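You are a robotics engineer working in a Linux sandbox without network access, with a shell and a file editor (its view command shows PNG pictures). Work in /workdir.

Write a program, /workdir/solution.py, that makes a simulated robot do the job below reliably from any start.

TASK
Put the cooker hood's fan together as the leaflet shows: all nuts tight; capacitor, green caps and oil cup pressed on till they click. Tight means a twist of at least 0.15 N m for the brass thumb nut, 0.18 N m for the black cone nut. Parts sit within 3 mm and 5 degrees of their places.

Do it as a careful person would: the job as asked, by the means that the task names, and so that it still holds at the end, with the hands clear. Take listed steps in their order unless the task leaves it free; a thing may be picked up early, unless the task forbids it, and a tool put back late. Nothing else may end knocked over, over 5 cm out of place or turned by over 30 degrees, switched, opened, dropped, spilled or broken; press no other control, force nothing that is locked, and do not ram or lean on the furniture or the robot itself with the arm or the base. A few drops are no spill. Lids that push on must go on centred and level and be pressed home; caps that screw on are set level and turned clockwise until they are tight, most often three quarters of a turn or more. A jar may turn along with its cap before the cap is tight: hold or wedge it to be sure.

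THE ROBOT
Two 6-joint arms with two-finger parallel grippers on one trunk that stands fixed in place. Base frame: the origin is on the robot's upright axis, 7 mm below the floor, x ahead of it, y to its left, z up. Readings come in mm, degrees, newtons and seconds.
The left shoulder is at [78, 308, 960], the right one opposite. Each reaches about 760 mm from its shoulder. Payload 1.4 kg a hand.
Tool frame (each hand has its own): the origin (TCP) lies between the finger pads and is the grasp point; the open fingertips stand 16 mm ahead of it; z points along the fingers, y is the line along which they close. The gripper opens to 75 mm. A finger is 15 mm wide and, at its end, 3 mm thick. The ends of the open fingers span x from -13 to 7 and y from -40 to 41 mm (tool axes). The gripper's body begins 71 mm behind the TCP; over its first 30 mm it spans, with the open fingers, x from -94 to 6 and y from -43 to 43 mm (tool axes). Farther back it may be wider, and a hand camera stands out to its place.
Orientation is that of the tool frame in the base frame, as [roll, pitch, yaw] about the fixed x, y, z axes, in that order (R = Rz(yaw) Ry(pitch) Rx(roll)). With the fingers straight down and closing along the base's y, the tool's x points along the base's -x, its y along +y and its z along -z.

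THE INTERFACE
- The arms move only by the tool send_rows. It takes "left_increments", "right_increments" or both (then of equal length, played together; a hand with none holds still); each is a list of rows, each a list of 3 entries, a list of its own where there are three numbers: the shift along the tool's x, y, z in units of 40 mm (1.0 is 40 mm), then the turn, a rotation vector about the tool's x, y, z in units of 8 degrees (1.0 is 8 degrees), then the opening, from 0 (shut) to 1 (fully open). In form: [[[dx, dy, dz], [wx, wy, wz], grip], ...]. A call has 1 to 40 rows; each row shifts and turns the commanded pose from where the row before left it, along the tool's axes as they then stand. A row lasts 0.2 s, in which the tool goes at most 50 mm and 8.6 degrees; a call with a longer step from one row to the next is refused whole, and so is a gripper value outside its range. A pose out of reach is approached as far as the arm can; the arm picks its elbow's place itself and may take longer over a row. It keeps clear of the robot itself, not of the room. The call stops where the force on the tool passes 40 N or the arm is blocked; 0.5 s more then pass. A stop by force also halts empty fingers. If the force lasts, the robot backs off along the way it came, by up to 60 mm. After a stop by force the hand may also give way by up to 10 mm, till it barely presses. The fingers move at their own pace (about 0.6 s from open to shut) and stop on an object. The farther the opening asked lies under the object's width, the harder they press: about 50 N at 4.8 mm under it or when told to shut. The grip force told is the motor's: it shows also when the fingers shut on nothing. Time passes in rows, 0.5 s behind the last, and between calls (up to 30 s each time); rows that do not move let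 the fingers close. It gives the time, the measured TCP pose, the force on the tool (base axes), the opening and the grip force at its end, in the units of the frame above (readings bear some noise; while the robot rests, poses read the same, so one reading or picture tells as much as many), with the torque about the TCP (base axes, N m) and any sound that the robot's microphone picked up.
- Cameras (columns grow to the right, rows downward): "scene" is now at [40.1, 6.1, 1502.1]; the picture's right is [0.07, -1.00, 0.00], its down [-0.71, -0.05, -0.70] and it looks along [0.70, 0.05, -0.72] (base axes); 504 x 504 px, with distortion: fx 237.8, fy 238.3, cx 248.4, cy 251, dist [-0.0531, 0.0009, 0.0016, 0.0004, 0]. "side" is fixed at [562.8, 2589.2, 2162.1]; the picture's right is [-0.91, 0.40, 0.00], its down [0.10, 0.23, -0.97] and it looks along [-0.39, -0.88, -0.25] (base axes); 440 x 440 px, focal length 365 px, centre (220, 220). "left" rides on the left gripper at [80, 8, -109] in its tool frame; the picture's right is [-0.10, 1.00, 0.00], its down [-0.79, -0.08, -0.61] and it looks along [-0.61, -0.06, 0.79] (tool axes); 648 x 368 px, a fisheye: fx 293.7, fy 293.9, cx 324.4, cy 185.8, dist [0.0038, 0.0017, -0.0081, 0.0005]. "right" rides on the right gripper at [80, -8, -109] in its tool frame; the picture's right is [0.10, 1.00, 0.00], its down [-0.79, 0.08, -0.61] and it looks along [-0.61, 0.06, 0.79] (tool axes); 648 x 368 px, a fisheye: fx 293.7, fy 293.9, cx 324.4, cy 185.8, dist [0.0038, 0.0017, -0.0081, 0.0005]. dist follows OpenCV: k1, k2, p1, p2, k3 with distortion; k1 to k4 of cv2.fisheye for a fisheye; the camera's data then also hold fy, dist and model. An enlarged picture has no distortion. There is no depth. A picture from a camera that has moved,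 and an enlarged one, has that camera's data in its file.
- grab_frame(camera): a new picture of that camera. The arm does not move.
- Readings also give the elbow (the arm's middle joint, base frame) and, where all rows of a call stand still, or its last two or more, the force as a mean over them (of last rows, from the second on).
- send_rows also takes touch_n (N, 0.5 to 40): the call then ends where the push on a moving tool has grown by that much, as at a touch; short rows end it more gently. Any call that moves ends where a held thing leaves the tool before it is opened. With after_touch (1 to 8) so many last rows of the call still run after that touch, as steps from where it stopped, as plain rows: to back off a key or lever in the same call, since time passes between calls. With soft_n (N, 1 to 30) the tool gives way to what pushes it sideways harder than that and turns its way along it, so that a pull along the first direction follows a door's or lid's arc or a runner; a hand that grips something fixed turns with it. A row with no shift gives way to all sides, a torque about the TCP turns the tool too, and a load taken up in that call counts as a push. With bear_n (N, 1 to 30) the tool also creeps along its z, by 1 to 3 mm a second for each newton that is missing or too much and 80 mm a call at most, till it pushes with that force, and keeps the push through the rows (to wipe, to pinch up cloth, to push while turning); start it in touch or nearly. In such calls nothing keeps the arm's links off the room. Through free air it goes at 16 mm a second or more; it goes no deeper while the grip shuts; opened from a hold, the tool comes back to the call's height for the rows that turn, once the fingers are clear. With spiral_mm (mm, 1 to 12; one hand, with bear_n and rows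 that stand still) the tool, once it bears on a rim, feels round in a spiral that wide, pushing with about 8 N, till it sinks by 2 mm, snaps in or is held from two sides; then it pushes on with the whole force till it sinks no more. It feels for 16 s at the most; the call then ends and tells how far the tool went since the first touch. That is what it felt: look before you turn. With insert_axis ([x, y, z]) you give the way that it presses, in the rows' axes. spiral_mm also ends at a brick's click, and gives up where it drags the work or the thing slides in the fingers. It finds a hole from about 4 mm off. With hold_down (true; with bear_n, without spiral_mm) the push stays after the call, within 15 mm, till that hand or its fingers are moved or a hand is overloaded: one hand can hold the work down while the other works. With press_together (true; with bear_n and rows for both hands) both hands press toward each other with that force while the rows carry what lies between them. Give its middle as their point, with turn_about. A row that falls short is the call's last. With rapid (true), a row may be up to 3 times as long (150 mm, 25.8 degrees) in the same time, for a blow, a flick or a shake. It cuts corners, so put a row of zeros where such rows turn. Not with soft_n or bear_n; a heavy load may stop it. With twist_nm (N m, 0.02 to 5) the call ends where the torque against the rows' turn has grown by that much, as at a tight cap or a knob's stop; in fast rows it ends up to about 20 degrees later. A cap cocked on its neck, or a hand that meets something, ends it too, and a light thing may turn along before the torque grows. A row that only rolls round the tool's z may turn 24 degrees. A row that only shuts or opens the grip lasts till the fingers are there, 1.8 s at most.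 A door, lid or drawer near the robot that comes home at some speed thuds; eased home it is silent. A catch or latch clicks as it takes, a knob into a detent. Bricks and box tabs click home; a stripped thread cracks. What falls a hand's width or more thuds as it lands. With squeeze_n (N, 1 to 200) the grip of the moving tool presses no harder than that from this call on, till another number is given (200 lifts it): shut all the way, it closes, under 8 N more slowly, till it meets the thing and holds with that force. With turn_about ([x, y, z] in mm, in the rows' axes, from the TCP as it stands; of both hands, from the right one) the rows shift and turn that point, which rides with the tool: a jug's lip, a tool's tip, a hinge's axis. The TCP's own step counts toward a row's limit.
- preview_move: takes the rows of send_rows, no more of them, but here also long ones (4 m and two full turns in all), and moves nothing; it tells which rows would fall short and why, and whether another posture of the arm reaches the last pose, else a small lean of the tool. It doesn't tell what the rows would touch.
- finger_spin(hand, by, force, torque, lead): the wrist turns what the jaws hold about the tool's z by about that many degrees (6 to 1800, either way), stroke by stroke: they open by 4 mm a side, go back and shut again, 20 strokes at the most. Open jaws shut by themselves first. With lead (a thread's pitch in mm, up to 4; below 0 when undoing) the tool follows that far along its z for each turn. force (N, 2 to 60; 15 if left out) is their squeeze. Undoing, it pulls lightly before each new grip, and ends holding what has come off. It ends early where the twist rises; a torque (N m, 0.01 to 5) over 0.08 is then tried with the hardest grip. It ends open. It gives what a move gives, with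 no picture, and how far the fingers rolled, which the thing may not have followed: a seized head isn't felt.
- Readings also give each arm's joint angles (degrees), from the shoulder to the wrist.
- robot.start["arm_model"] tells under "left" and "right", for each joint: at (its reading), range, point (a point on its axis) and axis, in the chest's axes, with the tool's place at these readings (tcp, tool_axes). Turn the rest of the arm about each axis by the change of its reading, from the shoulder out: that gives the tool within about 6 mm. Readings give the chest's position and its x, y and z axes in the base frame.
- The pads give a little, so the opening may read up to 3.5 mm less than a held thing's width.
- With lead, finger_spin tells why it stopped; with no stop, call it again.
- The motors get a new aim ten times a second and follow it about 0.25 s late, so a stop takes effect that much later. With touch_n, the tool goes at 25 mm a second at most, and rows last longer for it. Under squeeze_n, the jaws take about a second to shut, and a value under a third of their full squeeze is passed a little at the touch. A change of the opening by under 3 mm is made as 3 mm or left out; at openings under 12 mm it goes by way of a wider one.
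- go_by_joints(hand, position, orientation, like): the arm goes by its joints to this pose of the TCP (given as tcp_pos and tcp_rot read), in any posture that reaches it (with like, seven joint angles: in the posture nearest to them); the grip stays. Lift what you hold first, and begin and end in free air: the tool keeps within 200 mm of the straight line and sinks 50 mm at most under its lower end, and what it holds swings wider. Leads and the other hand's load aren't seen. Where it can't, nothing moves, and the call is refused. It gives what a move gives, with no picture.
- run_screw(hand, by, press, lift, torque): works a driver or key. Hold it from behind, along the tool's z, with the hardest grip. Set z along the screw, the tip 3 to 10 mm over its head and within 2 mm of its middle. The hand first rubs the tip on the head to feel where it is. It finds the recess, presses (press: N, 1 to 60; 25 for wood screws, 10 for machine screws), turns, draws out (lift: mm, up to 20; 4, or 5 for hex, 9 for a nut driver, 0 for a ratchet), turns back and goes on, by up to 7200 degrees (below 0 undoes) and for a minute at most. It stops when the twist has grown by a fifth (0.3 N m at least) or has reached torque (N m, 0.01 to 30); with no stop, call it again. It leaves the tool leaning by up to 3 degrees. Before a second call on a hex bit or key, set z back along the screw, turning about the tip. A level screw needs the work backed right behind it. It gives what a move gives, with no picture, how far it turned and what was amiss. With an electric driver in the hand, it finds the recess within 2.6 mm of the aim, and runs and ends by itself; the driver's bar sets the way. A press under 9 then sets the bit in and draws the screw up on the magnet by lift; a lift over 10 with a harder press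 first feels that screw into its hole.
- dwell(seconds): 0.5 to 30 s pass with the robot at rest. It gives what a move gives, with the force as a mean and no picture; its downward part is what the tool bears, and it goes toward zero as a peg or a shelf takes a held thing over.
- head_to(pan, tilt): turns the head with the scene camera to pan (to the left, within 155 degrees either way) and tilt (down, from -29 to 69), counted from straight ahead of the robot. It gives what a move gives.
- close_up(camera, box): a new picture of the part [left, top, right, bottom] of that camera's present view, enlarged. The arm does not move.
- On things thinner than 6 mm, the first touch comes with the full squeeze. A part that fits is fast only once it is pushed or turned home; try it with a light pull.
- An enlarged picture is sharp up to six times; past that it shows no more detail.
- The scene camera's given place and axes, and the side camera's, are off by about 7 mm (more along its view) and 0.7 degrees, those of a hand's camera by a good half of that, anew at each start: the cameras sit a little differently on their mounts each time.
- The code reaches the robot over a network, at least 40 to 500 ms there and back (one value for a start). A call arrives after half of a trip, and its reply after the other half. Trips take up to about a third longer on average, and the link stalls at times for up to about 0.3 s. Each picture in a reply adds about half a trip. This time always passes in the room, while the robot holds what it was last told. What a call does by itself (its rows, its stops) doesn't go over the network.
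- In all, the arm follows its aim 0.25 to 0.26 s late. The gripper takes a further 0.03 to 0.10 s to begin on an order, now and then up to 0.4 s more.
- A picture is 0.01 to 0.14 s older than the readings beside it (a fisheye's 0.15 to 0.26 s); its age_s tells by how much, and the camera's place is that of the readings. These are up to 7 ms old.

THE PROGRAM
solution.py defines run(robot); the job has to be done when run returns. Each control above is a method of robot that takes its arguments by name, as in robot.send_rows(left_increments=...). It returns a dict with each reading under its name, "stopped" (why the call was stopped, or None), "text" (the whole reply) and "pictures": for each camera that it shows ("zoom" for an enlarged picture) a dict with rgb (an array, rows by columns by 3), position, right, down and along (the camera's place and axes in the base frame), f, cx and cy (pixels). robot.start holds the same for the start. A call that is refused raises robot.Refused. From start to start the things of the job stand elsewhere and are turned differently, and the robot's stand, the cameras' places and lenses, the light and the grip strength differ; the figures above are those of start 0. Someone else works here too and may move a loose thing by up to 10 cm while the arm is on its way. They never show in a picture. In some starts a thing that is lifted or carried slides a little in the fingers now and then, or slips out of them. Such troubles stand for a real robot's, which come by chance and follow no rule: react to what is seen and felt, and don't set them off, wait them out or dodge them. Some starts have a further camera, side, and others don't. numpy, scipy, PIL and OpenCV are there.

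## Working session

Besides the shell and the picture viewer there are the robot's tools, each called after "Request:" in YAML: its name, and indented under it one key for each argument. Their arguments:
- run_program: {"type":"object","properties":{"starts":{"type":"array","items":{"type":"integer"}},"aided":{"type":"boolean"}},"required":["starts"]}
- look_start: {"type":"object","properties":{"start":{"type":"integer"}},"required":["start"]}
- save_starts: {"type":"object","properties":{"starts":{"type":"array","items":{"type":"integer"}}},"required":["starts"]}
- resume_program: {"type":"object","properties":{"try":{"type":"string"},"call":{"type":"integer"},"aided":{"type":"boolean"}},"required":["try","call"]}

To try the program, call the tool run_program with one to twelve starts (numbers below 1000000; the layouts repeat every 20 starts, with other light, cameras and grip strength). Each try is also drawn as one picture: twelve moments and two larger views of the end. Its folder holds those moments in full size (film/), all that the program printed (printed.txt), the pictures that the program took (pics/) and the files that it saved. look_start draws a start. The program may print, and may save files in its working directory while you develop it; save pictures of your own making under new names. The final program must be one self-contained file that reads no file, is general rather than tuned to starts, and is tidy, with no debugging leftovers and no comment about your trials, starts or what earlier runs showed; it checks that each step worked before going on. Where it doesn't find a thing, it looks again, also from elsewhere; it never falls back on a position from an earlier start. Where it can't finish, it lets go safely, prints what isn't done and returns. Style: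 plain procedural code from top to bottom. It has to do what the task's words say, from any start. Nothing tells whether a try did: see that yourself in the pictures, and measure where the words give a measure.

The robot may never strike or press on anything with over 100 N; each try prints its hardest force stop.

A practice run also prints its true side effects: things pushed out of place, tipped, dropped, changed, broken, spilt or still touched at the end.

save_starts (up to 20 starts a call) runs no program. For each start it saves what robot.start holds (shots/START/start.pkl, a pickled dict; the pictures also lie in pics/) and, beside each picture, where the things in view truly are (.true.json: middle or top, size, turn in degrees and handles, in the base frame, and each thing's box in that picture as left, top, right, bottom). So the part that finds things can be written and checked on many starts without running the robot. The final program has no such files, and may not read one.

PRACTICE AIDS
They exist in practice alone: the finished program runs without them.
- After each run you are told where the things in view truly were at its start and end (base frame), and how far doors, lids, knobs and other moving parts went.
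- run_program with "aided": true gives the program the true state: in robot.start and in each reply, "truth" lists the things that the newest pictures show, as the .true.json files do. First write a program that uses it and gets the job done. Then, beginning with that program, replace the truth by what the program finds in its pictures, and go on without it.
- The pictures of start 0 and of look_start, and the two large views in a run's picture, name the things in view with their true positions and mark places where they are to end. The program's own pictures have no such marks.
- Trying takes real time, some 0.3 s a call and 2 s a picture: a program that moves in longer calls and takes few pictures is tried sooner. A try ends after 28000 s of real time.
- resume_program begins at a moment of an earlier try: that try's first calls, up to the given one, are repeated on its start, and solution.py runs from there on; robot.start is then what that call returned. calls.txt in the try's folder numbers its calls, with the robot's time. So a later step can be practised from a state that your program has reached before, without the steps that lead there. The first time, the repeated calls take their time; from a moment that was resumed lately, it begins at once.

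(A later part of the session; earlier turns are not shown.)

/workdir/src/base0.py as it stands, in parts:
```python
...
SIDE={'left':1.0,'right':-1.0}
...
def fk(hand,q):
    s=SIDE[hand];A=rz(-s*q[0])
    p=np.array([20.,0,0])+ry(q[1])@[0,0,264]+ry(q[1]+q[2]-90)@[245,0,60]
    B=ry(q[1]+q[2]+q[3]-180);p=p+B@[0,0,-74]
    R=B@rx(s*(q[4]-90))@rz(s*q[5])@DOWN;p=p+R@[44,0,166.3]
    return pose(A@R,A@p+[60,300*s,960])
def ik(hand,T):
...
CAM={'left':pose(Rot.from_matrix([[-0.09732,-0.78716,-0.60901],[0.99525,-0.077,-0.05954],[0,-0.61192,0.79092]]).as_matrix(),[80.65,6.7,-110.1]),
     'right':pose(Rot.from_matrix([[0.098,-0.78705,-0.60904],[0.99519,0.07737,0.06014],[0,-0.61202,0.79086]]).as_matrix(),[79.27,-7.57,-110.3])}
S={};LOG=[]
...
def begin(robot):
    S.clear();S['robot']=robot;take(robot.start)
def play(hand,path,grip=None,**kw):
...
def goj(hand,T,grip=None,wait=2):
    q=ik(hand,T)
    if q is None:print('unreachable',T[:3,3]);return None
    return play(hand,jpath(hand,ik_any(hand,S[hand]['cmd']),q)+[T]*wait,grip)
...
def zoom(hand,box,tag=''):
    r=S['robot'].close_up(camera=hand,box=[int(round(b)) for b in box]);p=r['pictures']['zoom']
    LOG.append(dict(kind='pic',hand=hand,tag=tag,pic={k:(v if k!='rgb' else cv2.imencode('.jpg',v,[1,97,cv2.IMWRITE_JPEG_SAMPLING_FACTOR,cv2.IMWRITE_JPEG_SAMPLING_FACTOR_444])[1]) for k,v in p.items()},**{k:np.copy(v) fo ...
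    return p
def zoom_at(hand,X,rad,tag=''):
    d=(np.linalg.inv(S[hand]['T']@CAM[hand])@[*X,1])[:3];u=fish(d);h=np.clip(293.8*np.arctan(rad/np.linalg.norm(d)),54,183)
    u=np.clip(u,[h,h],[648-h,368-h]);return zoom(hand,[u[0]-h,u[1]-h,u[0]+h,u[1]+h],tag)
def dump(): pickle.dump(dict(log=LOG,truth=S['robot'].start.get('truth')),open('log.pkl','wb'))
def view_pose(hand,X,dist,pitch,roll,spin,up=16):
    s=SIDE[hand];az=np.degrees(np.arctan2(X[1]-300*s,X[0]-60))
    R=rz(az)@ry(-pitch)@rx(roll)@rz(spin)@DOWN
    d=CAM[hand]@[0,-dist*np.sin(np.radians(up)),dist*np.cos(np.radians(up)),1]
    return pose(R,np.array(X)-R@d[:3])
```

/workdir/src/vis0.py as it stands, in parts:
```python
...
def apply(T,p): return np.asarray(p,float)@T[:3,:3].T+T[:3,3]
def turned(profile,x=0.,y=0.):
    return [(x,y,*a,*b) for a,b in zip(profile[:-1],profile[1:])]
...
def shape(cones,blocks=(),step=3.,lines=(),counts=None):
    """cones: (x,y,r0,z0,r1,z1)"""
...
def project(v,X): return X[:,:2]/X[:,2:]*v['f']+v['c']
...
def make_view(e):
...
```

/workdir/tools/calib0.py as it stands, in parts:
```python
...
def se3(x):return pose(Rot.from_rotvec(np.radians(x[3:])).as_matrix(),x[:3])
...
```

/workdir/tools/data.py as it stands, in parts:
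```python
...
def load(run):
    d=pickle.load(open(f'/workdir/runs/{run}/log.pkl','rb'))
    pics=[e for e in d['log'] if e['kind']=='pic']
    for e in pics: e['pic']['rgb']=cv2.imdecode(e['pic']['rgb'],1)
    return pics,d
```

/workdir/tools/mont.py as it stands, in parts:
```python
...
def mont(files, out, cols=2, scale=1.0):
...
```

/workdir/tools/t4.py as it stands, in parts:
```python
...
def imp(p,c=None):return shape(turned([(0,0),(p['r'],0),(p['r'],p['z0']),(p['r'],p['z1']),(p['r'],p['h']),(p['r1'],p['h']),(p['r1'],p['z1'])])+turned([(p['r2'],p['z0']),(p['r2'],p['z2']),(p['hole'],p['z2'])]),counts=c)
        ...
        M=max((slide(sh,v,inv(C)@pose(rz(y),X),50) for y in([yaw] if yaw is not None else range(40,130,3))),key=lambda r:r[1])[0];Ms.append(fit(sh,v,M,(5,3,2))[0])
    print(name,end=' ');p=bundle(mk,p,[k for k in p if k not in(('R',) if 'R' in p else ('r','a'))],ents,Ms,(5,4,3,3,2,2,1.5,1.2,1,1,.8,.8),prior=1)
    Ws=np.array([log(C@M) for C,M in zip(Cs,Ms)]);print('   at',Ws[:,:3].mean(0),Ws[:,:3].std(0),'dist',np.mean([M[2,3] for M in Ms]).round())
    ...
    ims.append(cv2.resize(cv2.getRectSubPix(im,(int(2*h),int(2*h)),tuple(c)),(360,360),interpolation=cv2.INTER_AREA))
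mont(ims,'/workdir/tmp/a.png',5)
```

View /workdir/tmp/a.png

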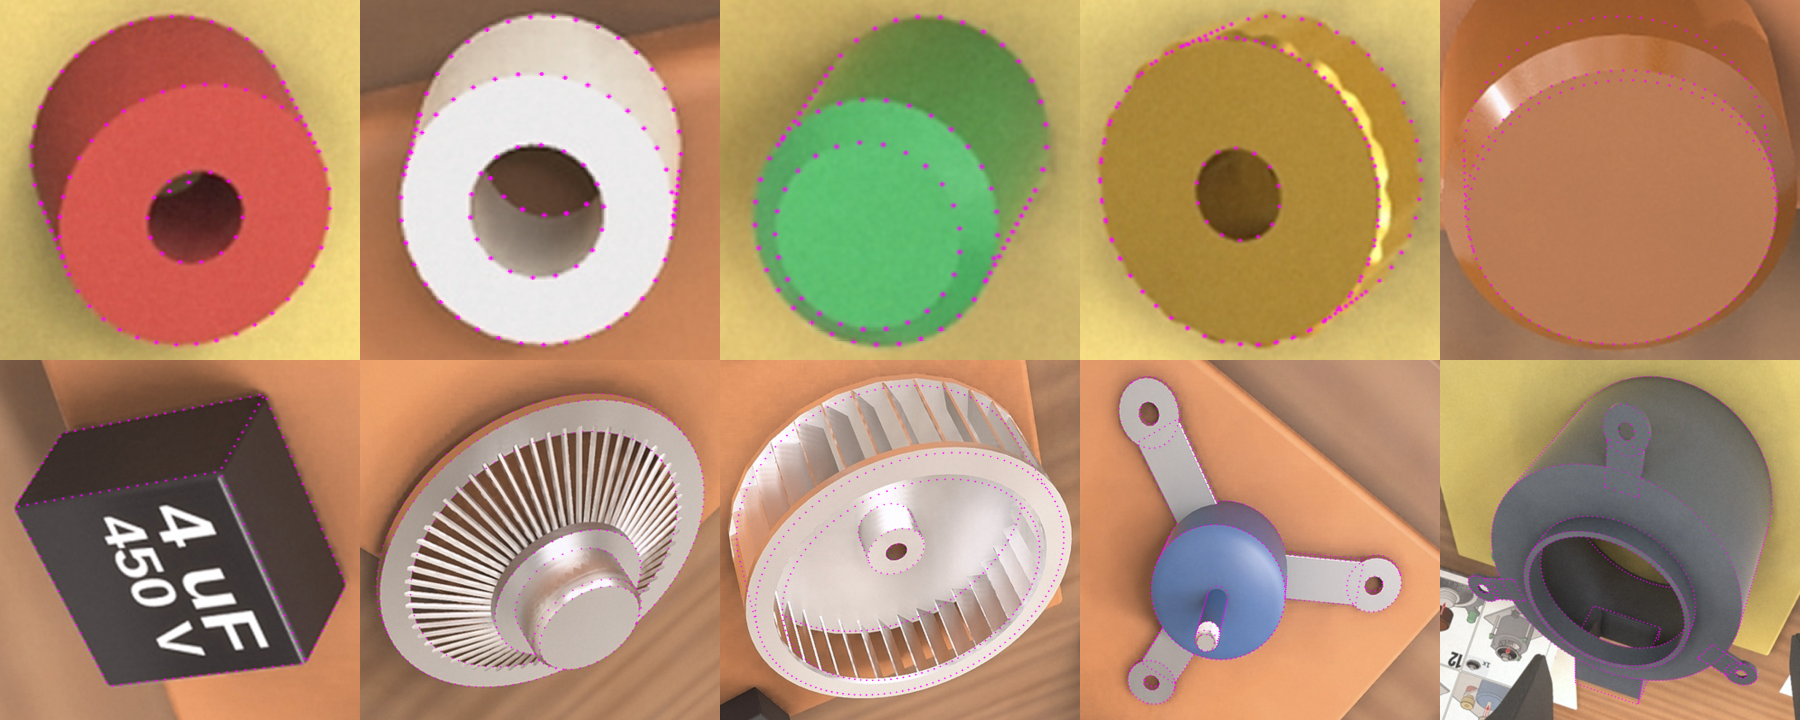

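Request:
run_program:
  starts: [0]
  aided: true

```text
start 0: the program ran to its end; ended at 41 s after 34 calls; force stops 0; side effects: none; picture: runs/006_start0/film.png
truly, at the start (base frame, mm): fan back plate middle [544.0, 72.0, 812.0], turned -88.0 degrees; fan motor middle [473.0, -179.0, 794.0], turned -84.0 degrees; rubber mount middle [342.0, 222.0, 753.0], turned -1.0 degrees; rubber mount middle [308.0, 516.0, 753.0], turned 102.0 degrees; rubber mount middle [396.0, 344.0, 763.0], turned 98.0 degrees; white shaft spacer middle [420.0, -320.0, 763.0], turned -28.0 degrees; fan impeller middle [618.0, -148.0, 778.0], turned 107.0 degrees; fan housing middle [526.0, 424.0, 818.0], turned -84.0 degrees; grease guard middle [686.0, -360.0, 778.0], turned -135.0 degrees; brass thumb nut middle [357.0, 481.0, 766.0], turned -172.0 degrees; brass thumb nut middle [444.0, 562.0, 756.0], turned -107.0 degrees; brass thumb nut middle [380.0, 442.0, 766.0], turned 92.0 degrees; black cone nut middle [416.0, -430.0, 767.0], turned -109.0 degrees; green push cap middle [408.0, 195.0, 755.0], turned 5.0 degrees; green push cap middle [638.0, 298.0, 766.0], turned -145.0 degrees; green push cap middle [320.0, 377.0, 756.0], turned 121.0 degrees
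truly, at the end (base frame, mm): fan back plate middle [544.0, 72.0, 812.0], turned -88.0 degrees; fan motor middle [473.0, -179.0, 794.0], turned -84.0 degrees; rubber mount middle [342.0, 222.0, 753.0], turned -1.0 degrees; rubber mount middle [308.0, 516.0, 753.0], turned 102.0 degrees; rubber mount middle [396.0, 344.0, 763.0], turned 98.0 degrees; white shaft spacer middle [420.0, -320.0, 763.0], turned -28.0 degrees; fan impeller middle [618.0, -148.0, 778.0], turned 107.0 degrees; fan housing middle [526.0, 424.0, 818.0], turned -84.0 degrees; grease guard middle [686.0, -360.0, 778.0], turned -135.0 degrees; brass thumb nut middle [357.0, 481.0, 766.0], turned -172.0 degrees; brass thumb nut middle [444.0, 562.0, 756.0], turned -107.0 degrees; brass thumb nut middle [380.0, 442.0, 766.0], turned 92.0 degrees; black cone nut middle [416.0, -430.0, 767.0], turned -109.0 degrees; green push cap middle [408.0, 195.0, 755.0], turned 5.0 degrees; green push cap middle [638.0, 298.0, 766.0], turned -145.0 degrees; green push cap middle [320.0, 377.0, 756.0], turned 121.0 degrees
```

```bash
cd /workdir/tools; python3 - <<'EOF'
s=open('t4.py').read()
s=s.replace("ims=[]\n","""def imp(p,c=None):return shape(turned([(0,0),(p['r'],0),(p['r'],p['z1']),(p['r'],42),(p['r1'],42),(p['r1'],p['z1'])])+turned([(p['r2'],3),(p['r2'],p['z2']),(p['hole'],p['z2'])]),counts=c)
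def cone(p,c=None):return shape(turned([(0,0),(p['r'],0),(p['r'],p['z0']),(p['r1'],p['z0']+.01),(p['r2'],22),(p['r3'],27),(p['r4'],30),(0,30)]),step=1.5,counts=c)
J=[('cup',cap,dict(r=24,z1=23,r2=21,h=26),[3,4,5],[538,-390,757],0),('imp',imp,dict(r=64,z1=39,r1=52,r2=12,z2=18,hole=4.3),range(24,30),[618,-148,757],0)]
ims=[]
""").replace("(5,4,3,3,2,2,1.5,1.2,1,1,.8,.8)","(4,3,2,2,2,1.5,1.2,1,1,.8,.8)").replace("mont(ims,'/workdir/tmp/a.png',5)","""P,d=load('006_start0')
ims+=[cv2.resize(e['pic']['rgb'][...,::-1],(360,360),interpolation=cv2.INTER_AREA) for e in P[-4:]+[e for e in d['log'] if e['kind']=='scene']]
mont(ims,'/workdir/tmp/a.png',5)""")
exec(s)
EOF
```

```text
cup 0.831 {'r': 24.0, 'z1': 26.94, 'r2': 20.86, 'h': 30.16}
   at [ 542.16 -392.15  743.93] [1.88 3.01 0.3 ] dist 309.0
imp 0.302 {'r': 64.0, 'z1': 42.0, 'r1': 53.71, 'r2': 12.27, 'z2': 17.38, 'hole': 4.45}
   at [ 622.   -145.14  748.94] [1.72 4.34 5.06] dist 333.0
```

View /workdir/tmp/a.png

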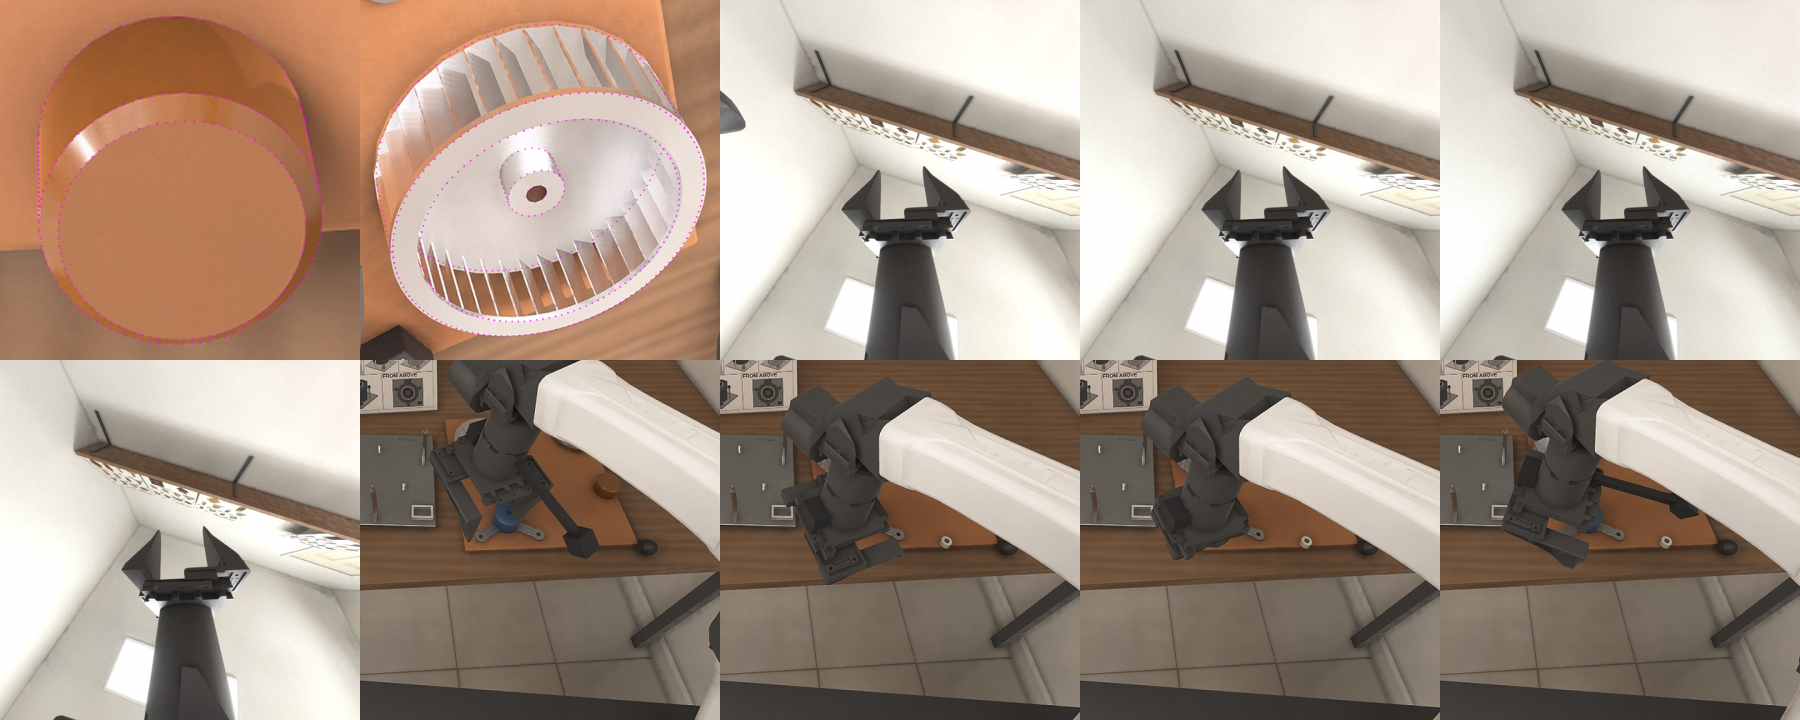

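```bash
cd /workdir/tools
cat > t5.py <<'EOF'
from calib0 import *
CAL=pickle.load(open('/workdir/tmp/cal.pkl','rb'));P,d=load('006_start0')
ims=[]
# orthographic views of the inner finger faces (plane y=+-w/2), x to the right, z down
for i in(0,1):
    e=P[i];h=e['hand'];v=make_view(e);C=CAM[h]@se3(CAL['004_start0',h][6:12])
    for s in(-1,1):
        x,z=np.meshgrid(np.arange(-60,20,.2),np.arange(-70,30,.2))
        u=project(v,apply(inv(C),np.c_[x.ravel(),np.full(x.size,s*e['w']/2),z.ravel()])).reshape(*x.shape,2).astype(np.float32)
        im=cv2.remap((255*(v['rgb'][...,::-1]/255.)**.6).astype(np.uint8),u,None,1);im[::50,::3]=(255,0,255);im[::3,::50]=(255,0,255);ims.append(im)
mont(ims,'/workdir/tmp/a.png',4)
mont([(255*(P[i]['pic']['rgb'][...,::-1]/255.)**.6).astype(np.uint8) for i in(1,3)],'/workdir/tmp/b.png',2)
A=cv2.imread('/workdir/tmp/a.png');B=cv2.imread('/workdir/tmp/b.png');cv2.imwrite('/workdir/tmp/a.png',np.vstack([A,np.pad(B,((0,0),(0,A.shape[1]-B.shape[1]),(0,0)))]))
print([(e['hand'],float(e['w']),e['pic']['f'],e['pic']['cx'],e['pic']['cy']) for e in P[:8]])
EOF
python3 t5.py
```

```text
[('left', 75.0, 772.3, 325.2, 278.1), ('right', 75.0, 772.3, 325.2, 278.1), ('left', 45.0, 772.3, 325.2, 278.1), ('right', 45.0, 772.3, 325.2, 278.1), ('left', 20.0, 772.3, 325.2, 278.1), ('right', 20.0, 772.3, 325.2, 278.1), ('left', 0.0, 772.3, 325.2, 278.1), ('right', 0.0, 772.3, 325.2, 278.1)]
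```

View /workdir/tmp/a.png

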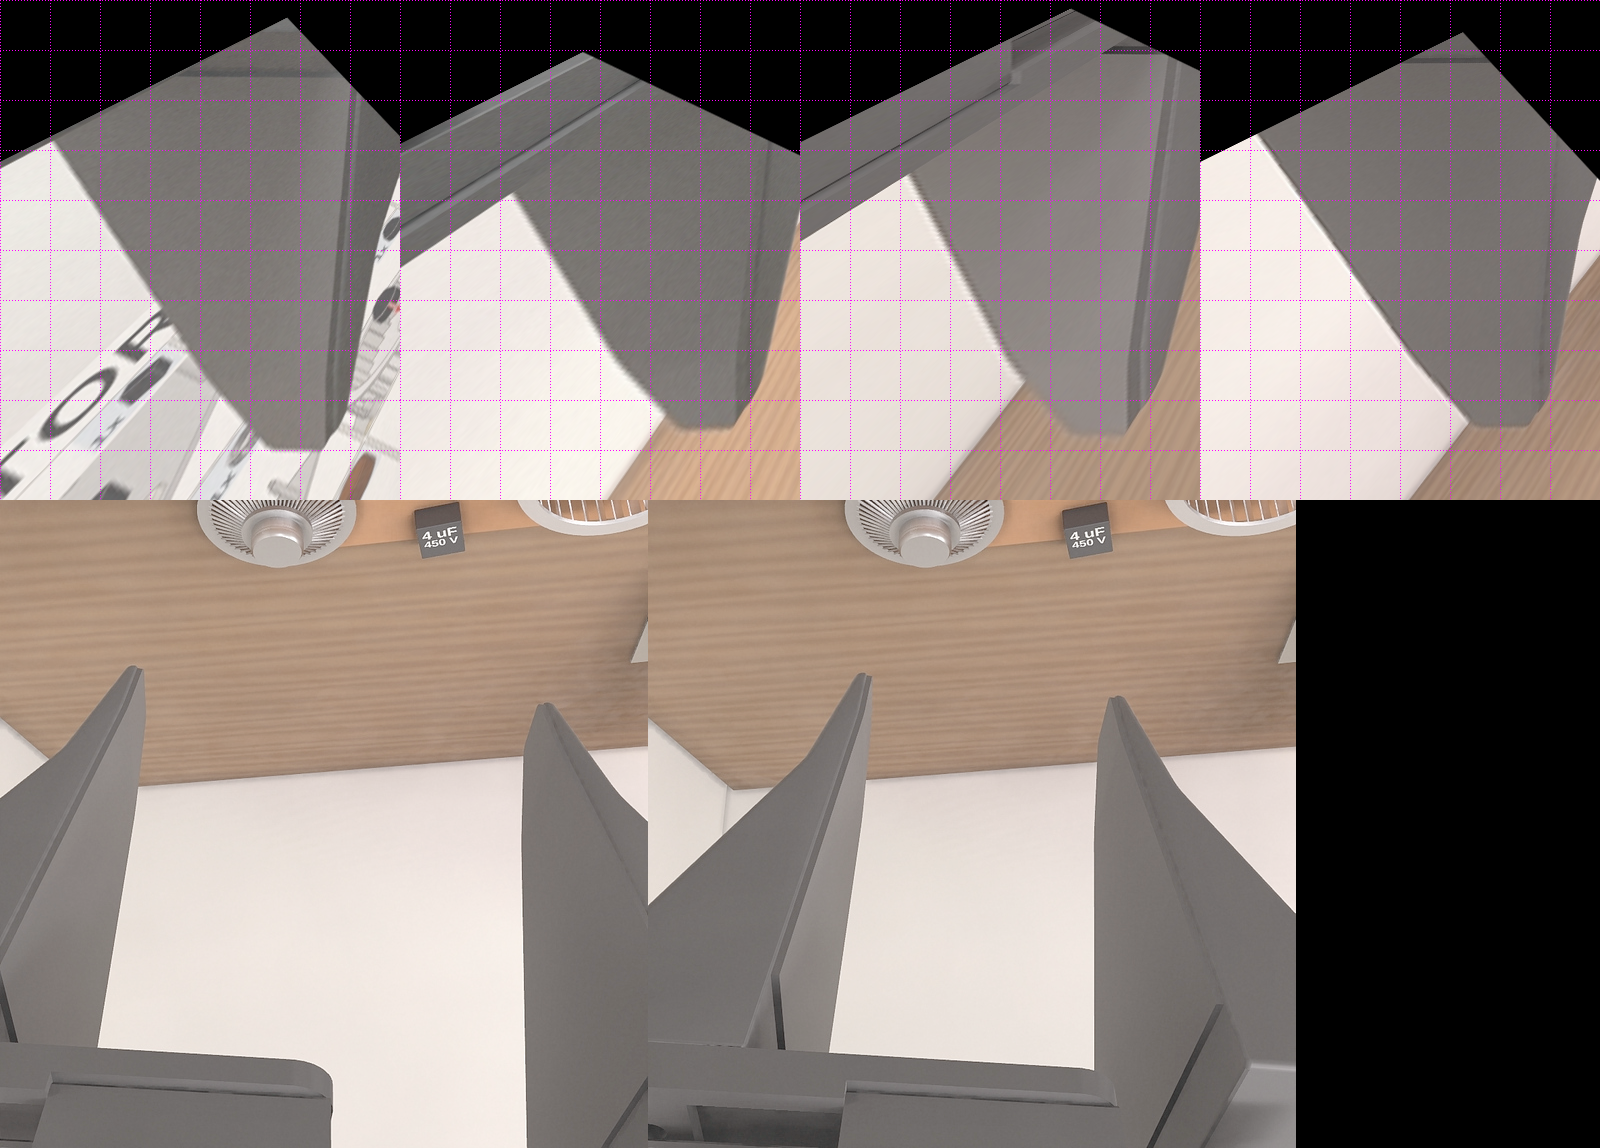

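```bash
cd /workdir; cat src/base0.py > solution.py; cat >> solution.py <<'EOF'
def run(robot):
    begin(robot);tr=robot.start['truth'];rng=np.random.default_rng(1)
    pl=[t for t in tr if 'plate' in t['name']][0];X=np.array(pl['centre'])-[0,0,20];z0=pl['foot_top_z'][0]
    home={h:fk(h,np.array([-15,-15,100,85,90,0.])) for h in SIDE}
    for hand in SIDE: goj(hand,home[hand])
    for hand in SIDE:
        for g in (0.1,.5,1):
            play(hand,[S[hand]['cmd']],g);zoom(hand,[194,90,454,350],'fingers')
        azs=(55,15,-25) if hand=='left' else (-20,15,50)
        for az,q in [(a,[-15,100,85]) for a in azs]+[(a,[35,45,80]) for a in azs[::-1]]:
            goj(hand,fk(hand,np.array([-SIDE[hand]*az,*q,90,0.])),wait=3);zoom(hand,[184,0,464,280],'survey')
        for pitch,roll,spin in ((15,0,0),(35,15,-70),(20,-20,-40),(40,-15,30),(15,20,45),(25,-5,85)):
            for k in range(3000):
                T=view_pose(hand,X,400+rng.normal()*k*.1,pitch+rng.normal()*k*.02,roll+rng.normal()*k*.01,spin+rng.normal()*k*.02)
                if ik(hand,T) is None or T[2,3]<z0+200 or (T@CAM[hand])[2,3]<z0+240: continue
                goj(hand,T,wait=3);zoom_at(hand,X,190,'plate');break
        goj(hand,home[hand])
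    dump()
EOF
```

```text
(no output)
```

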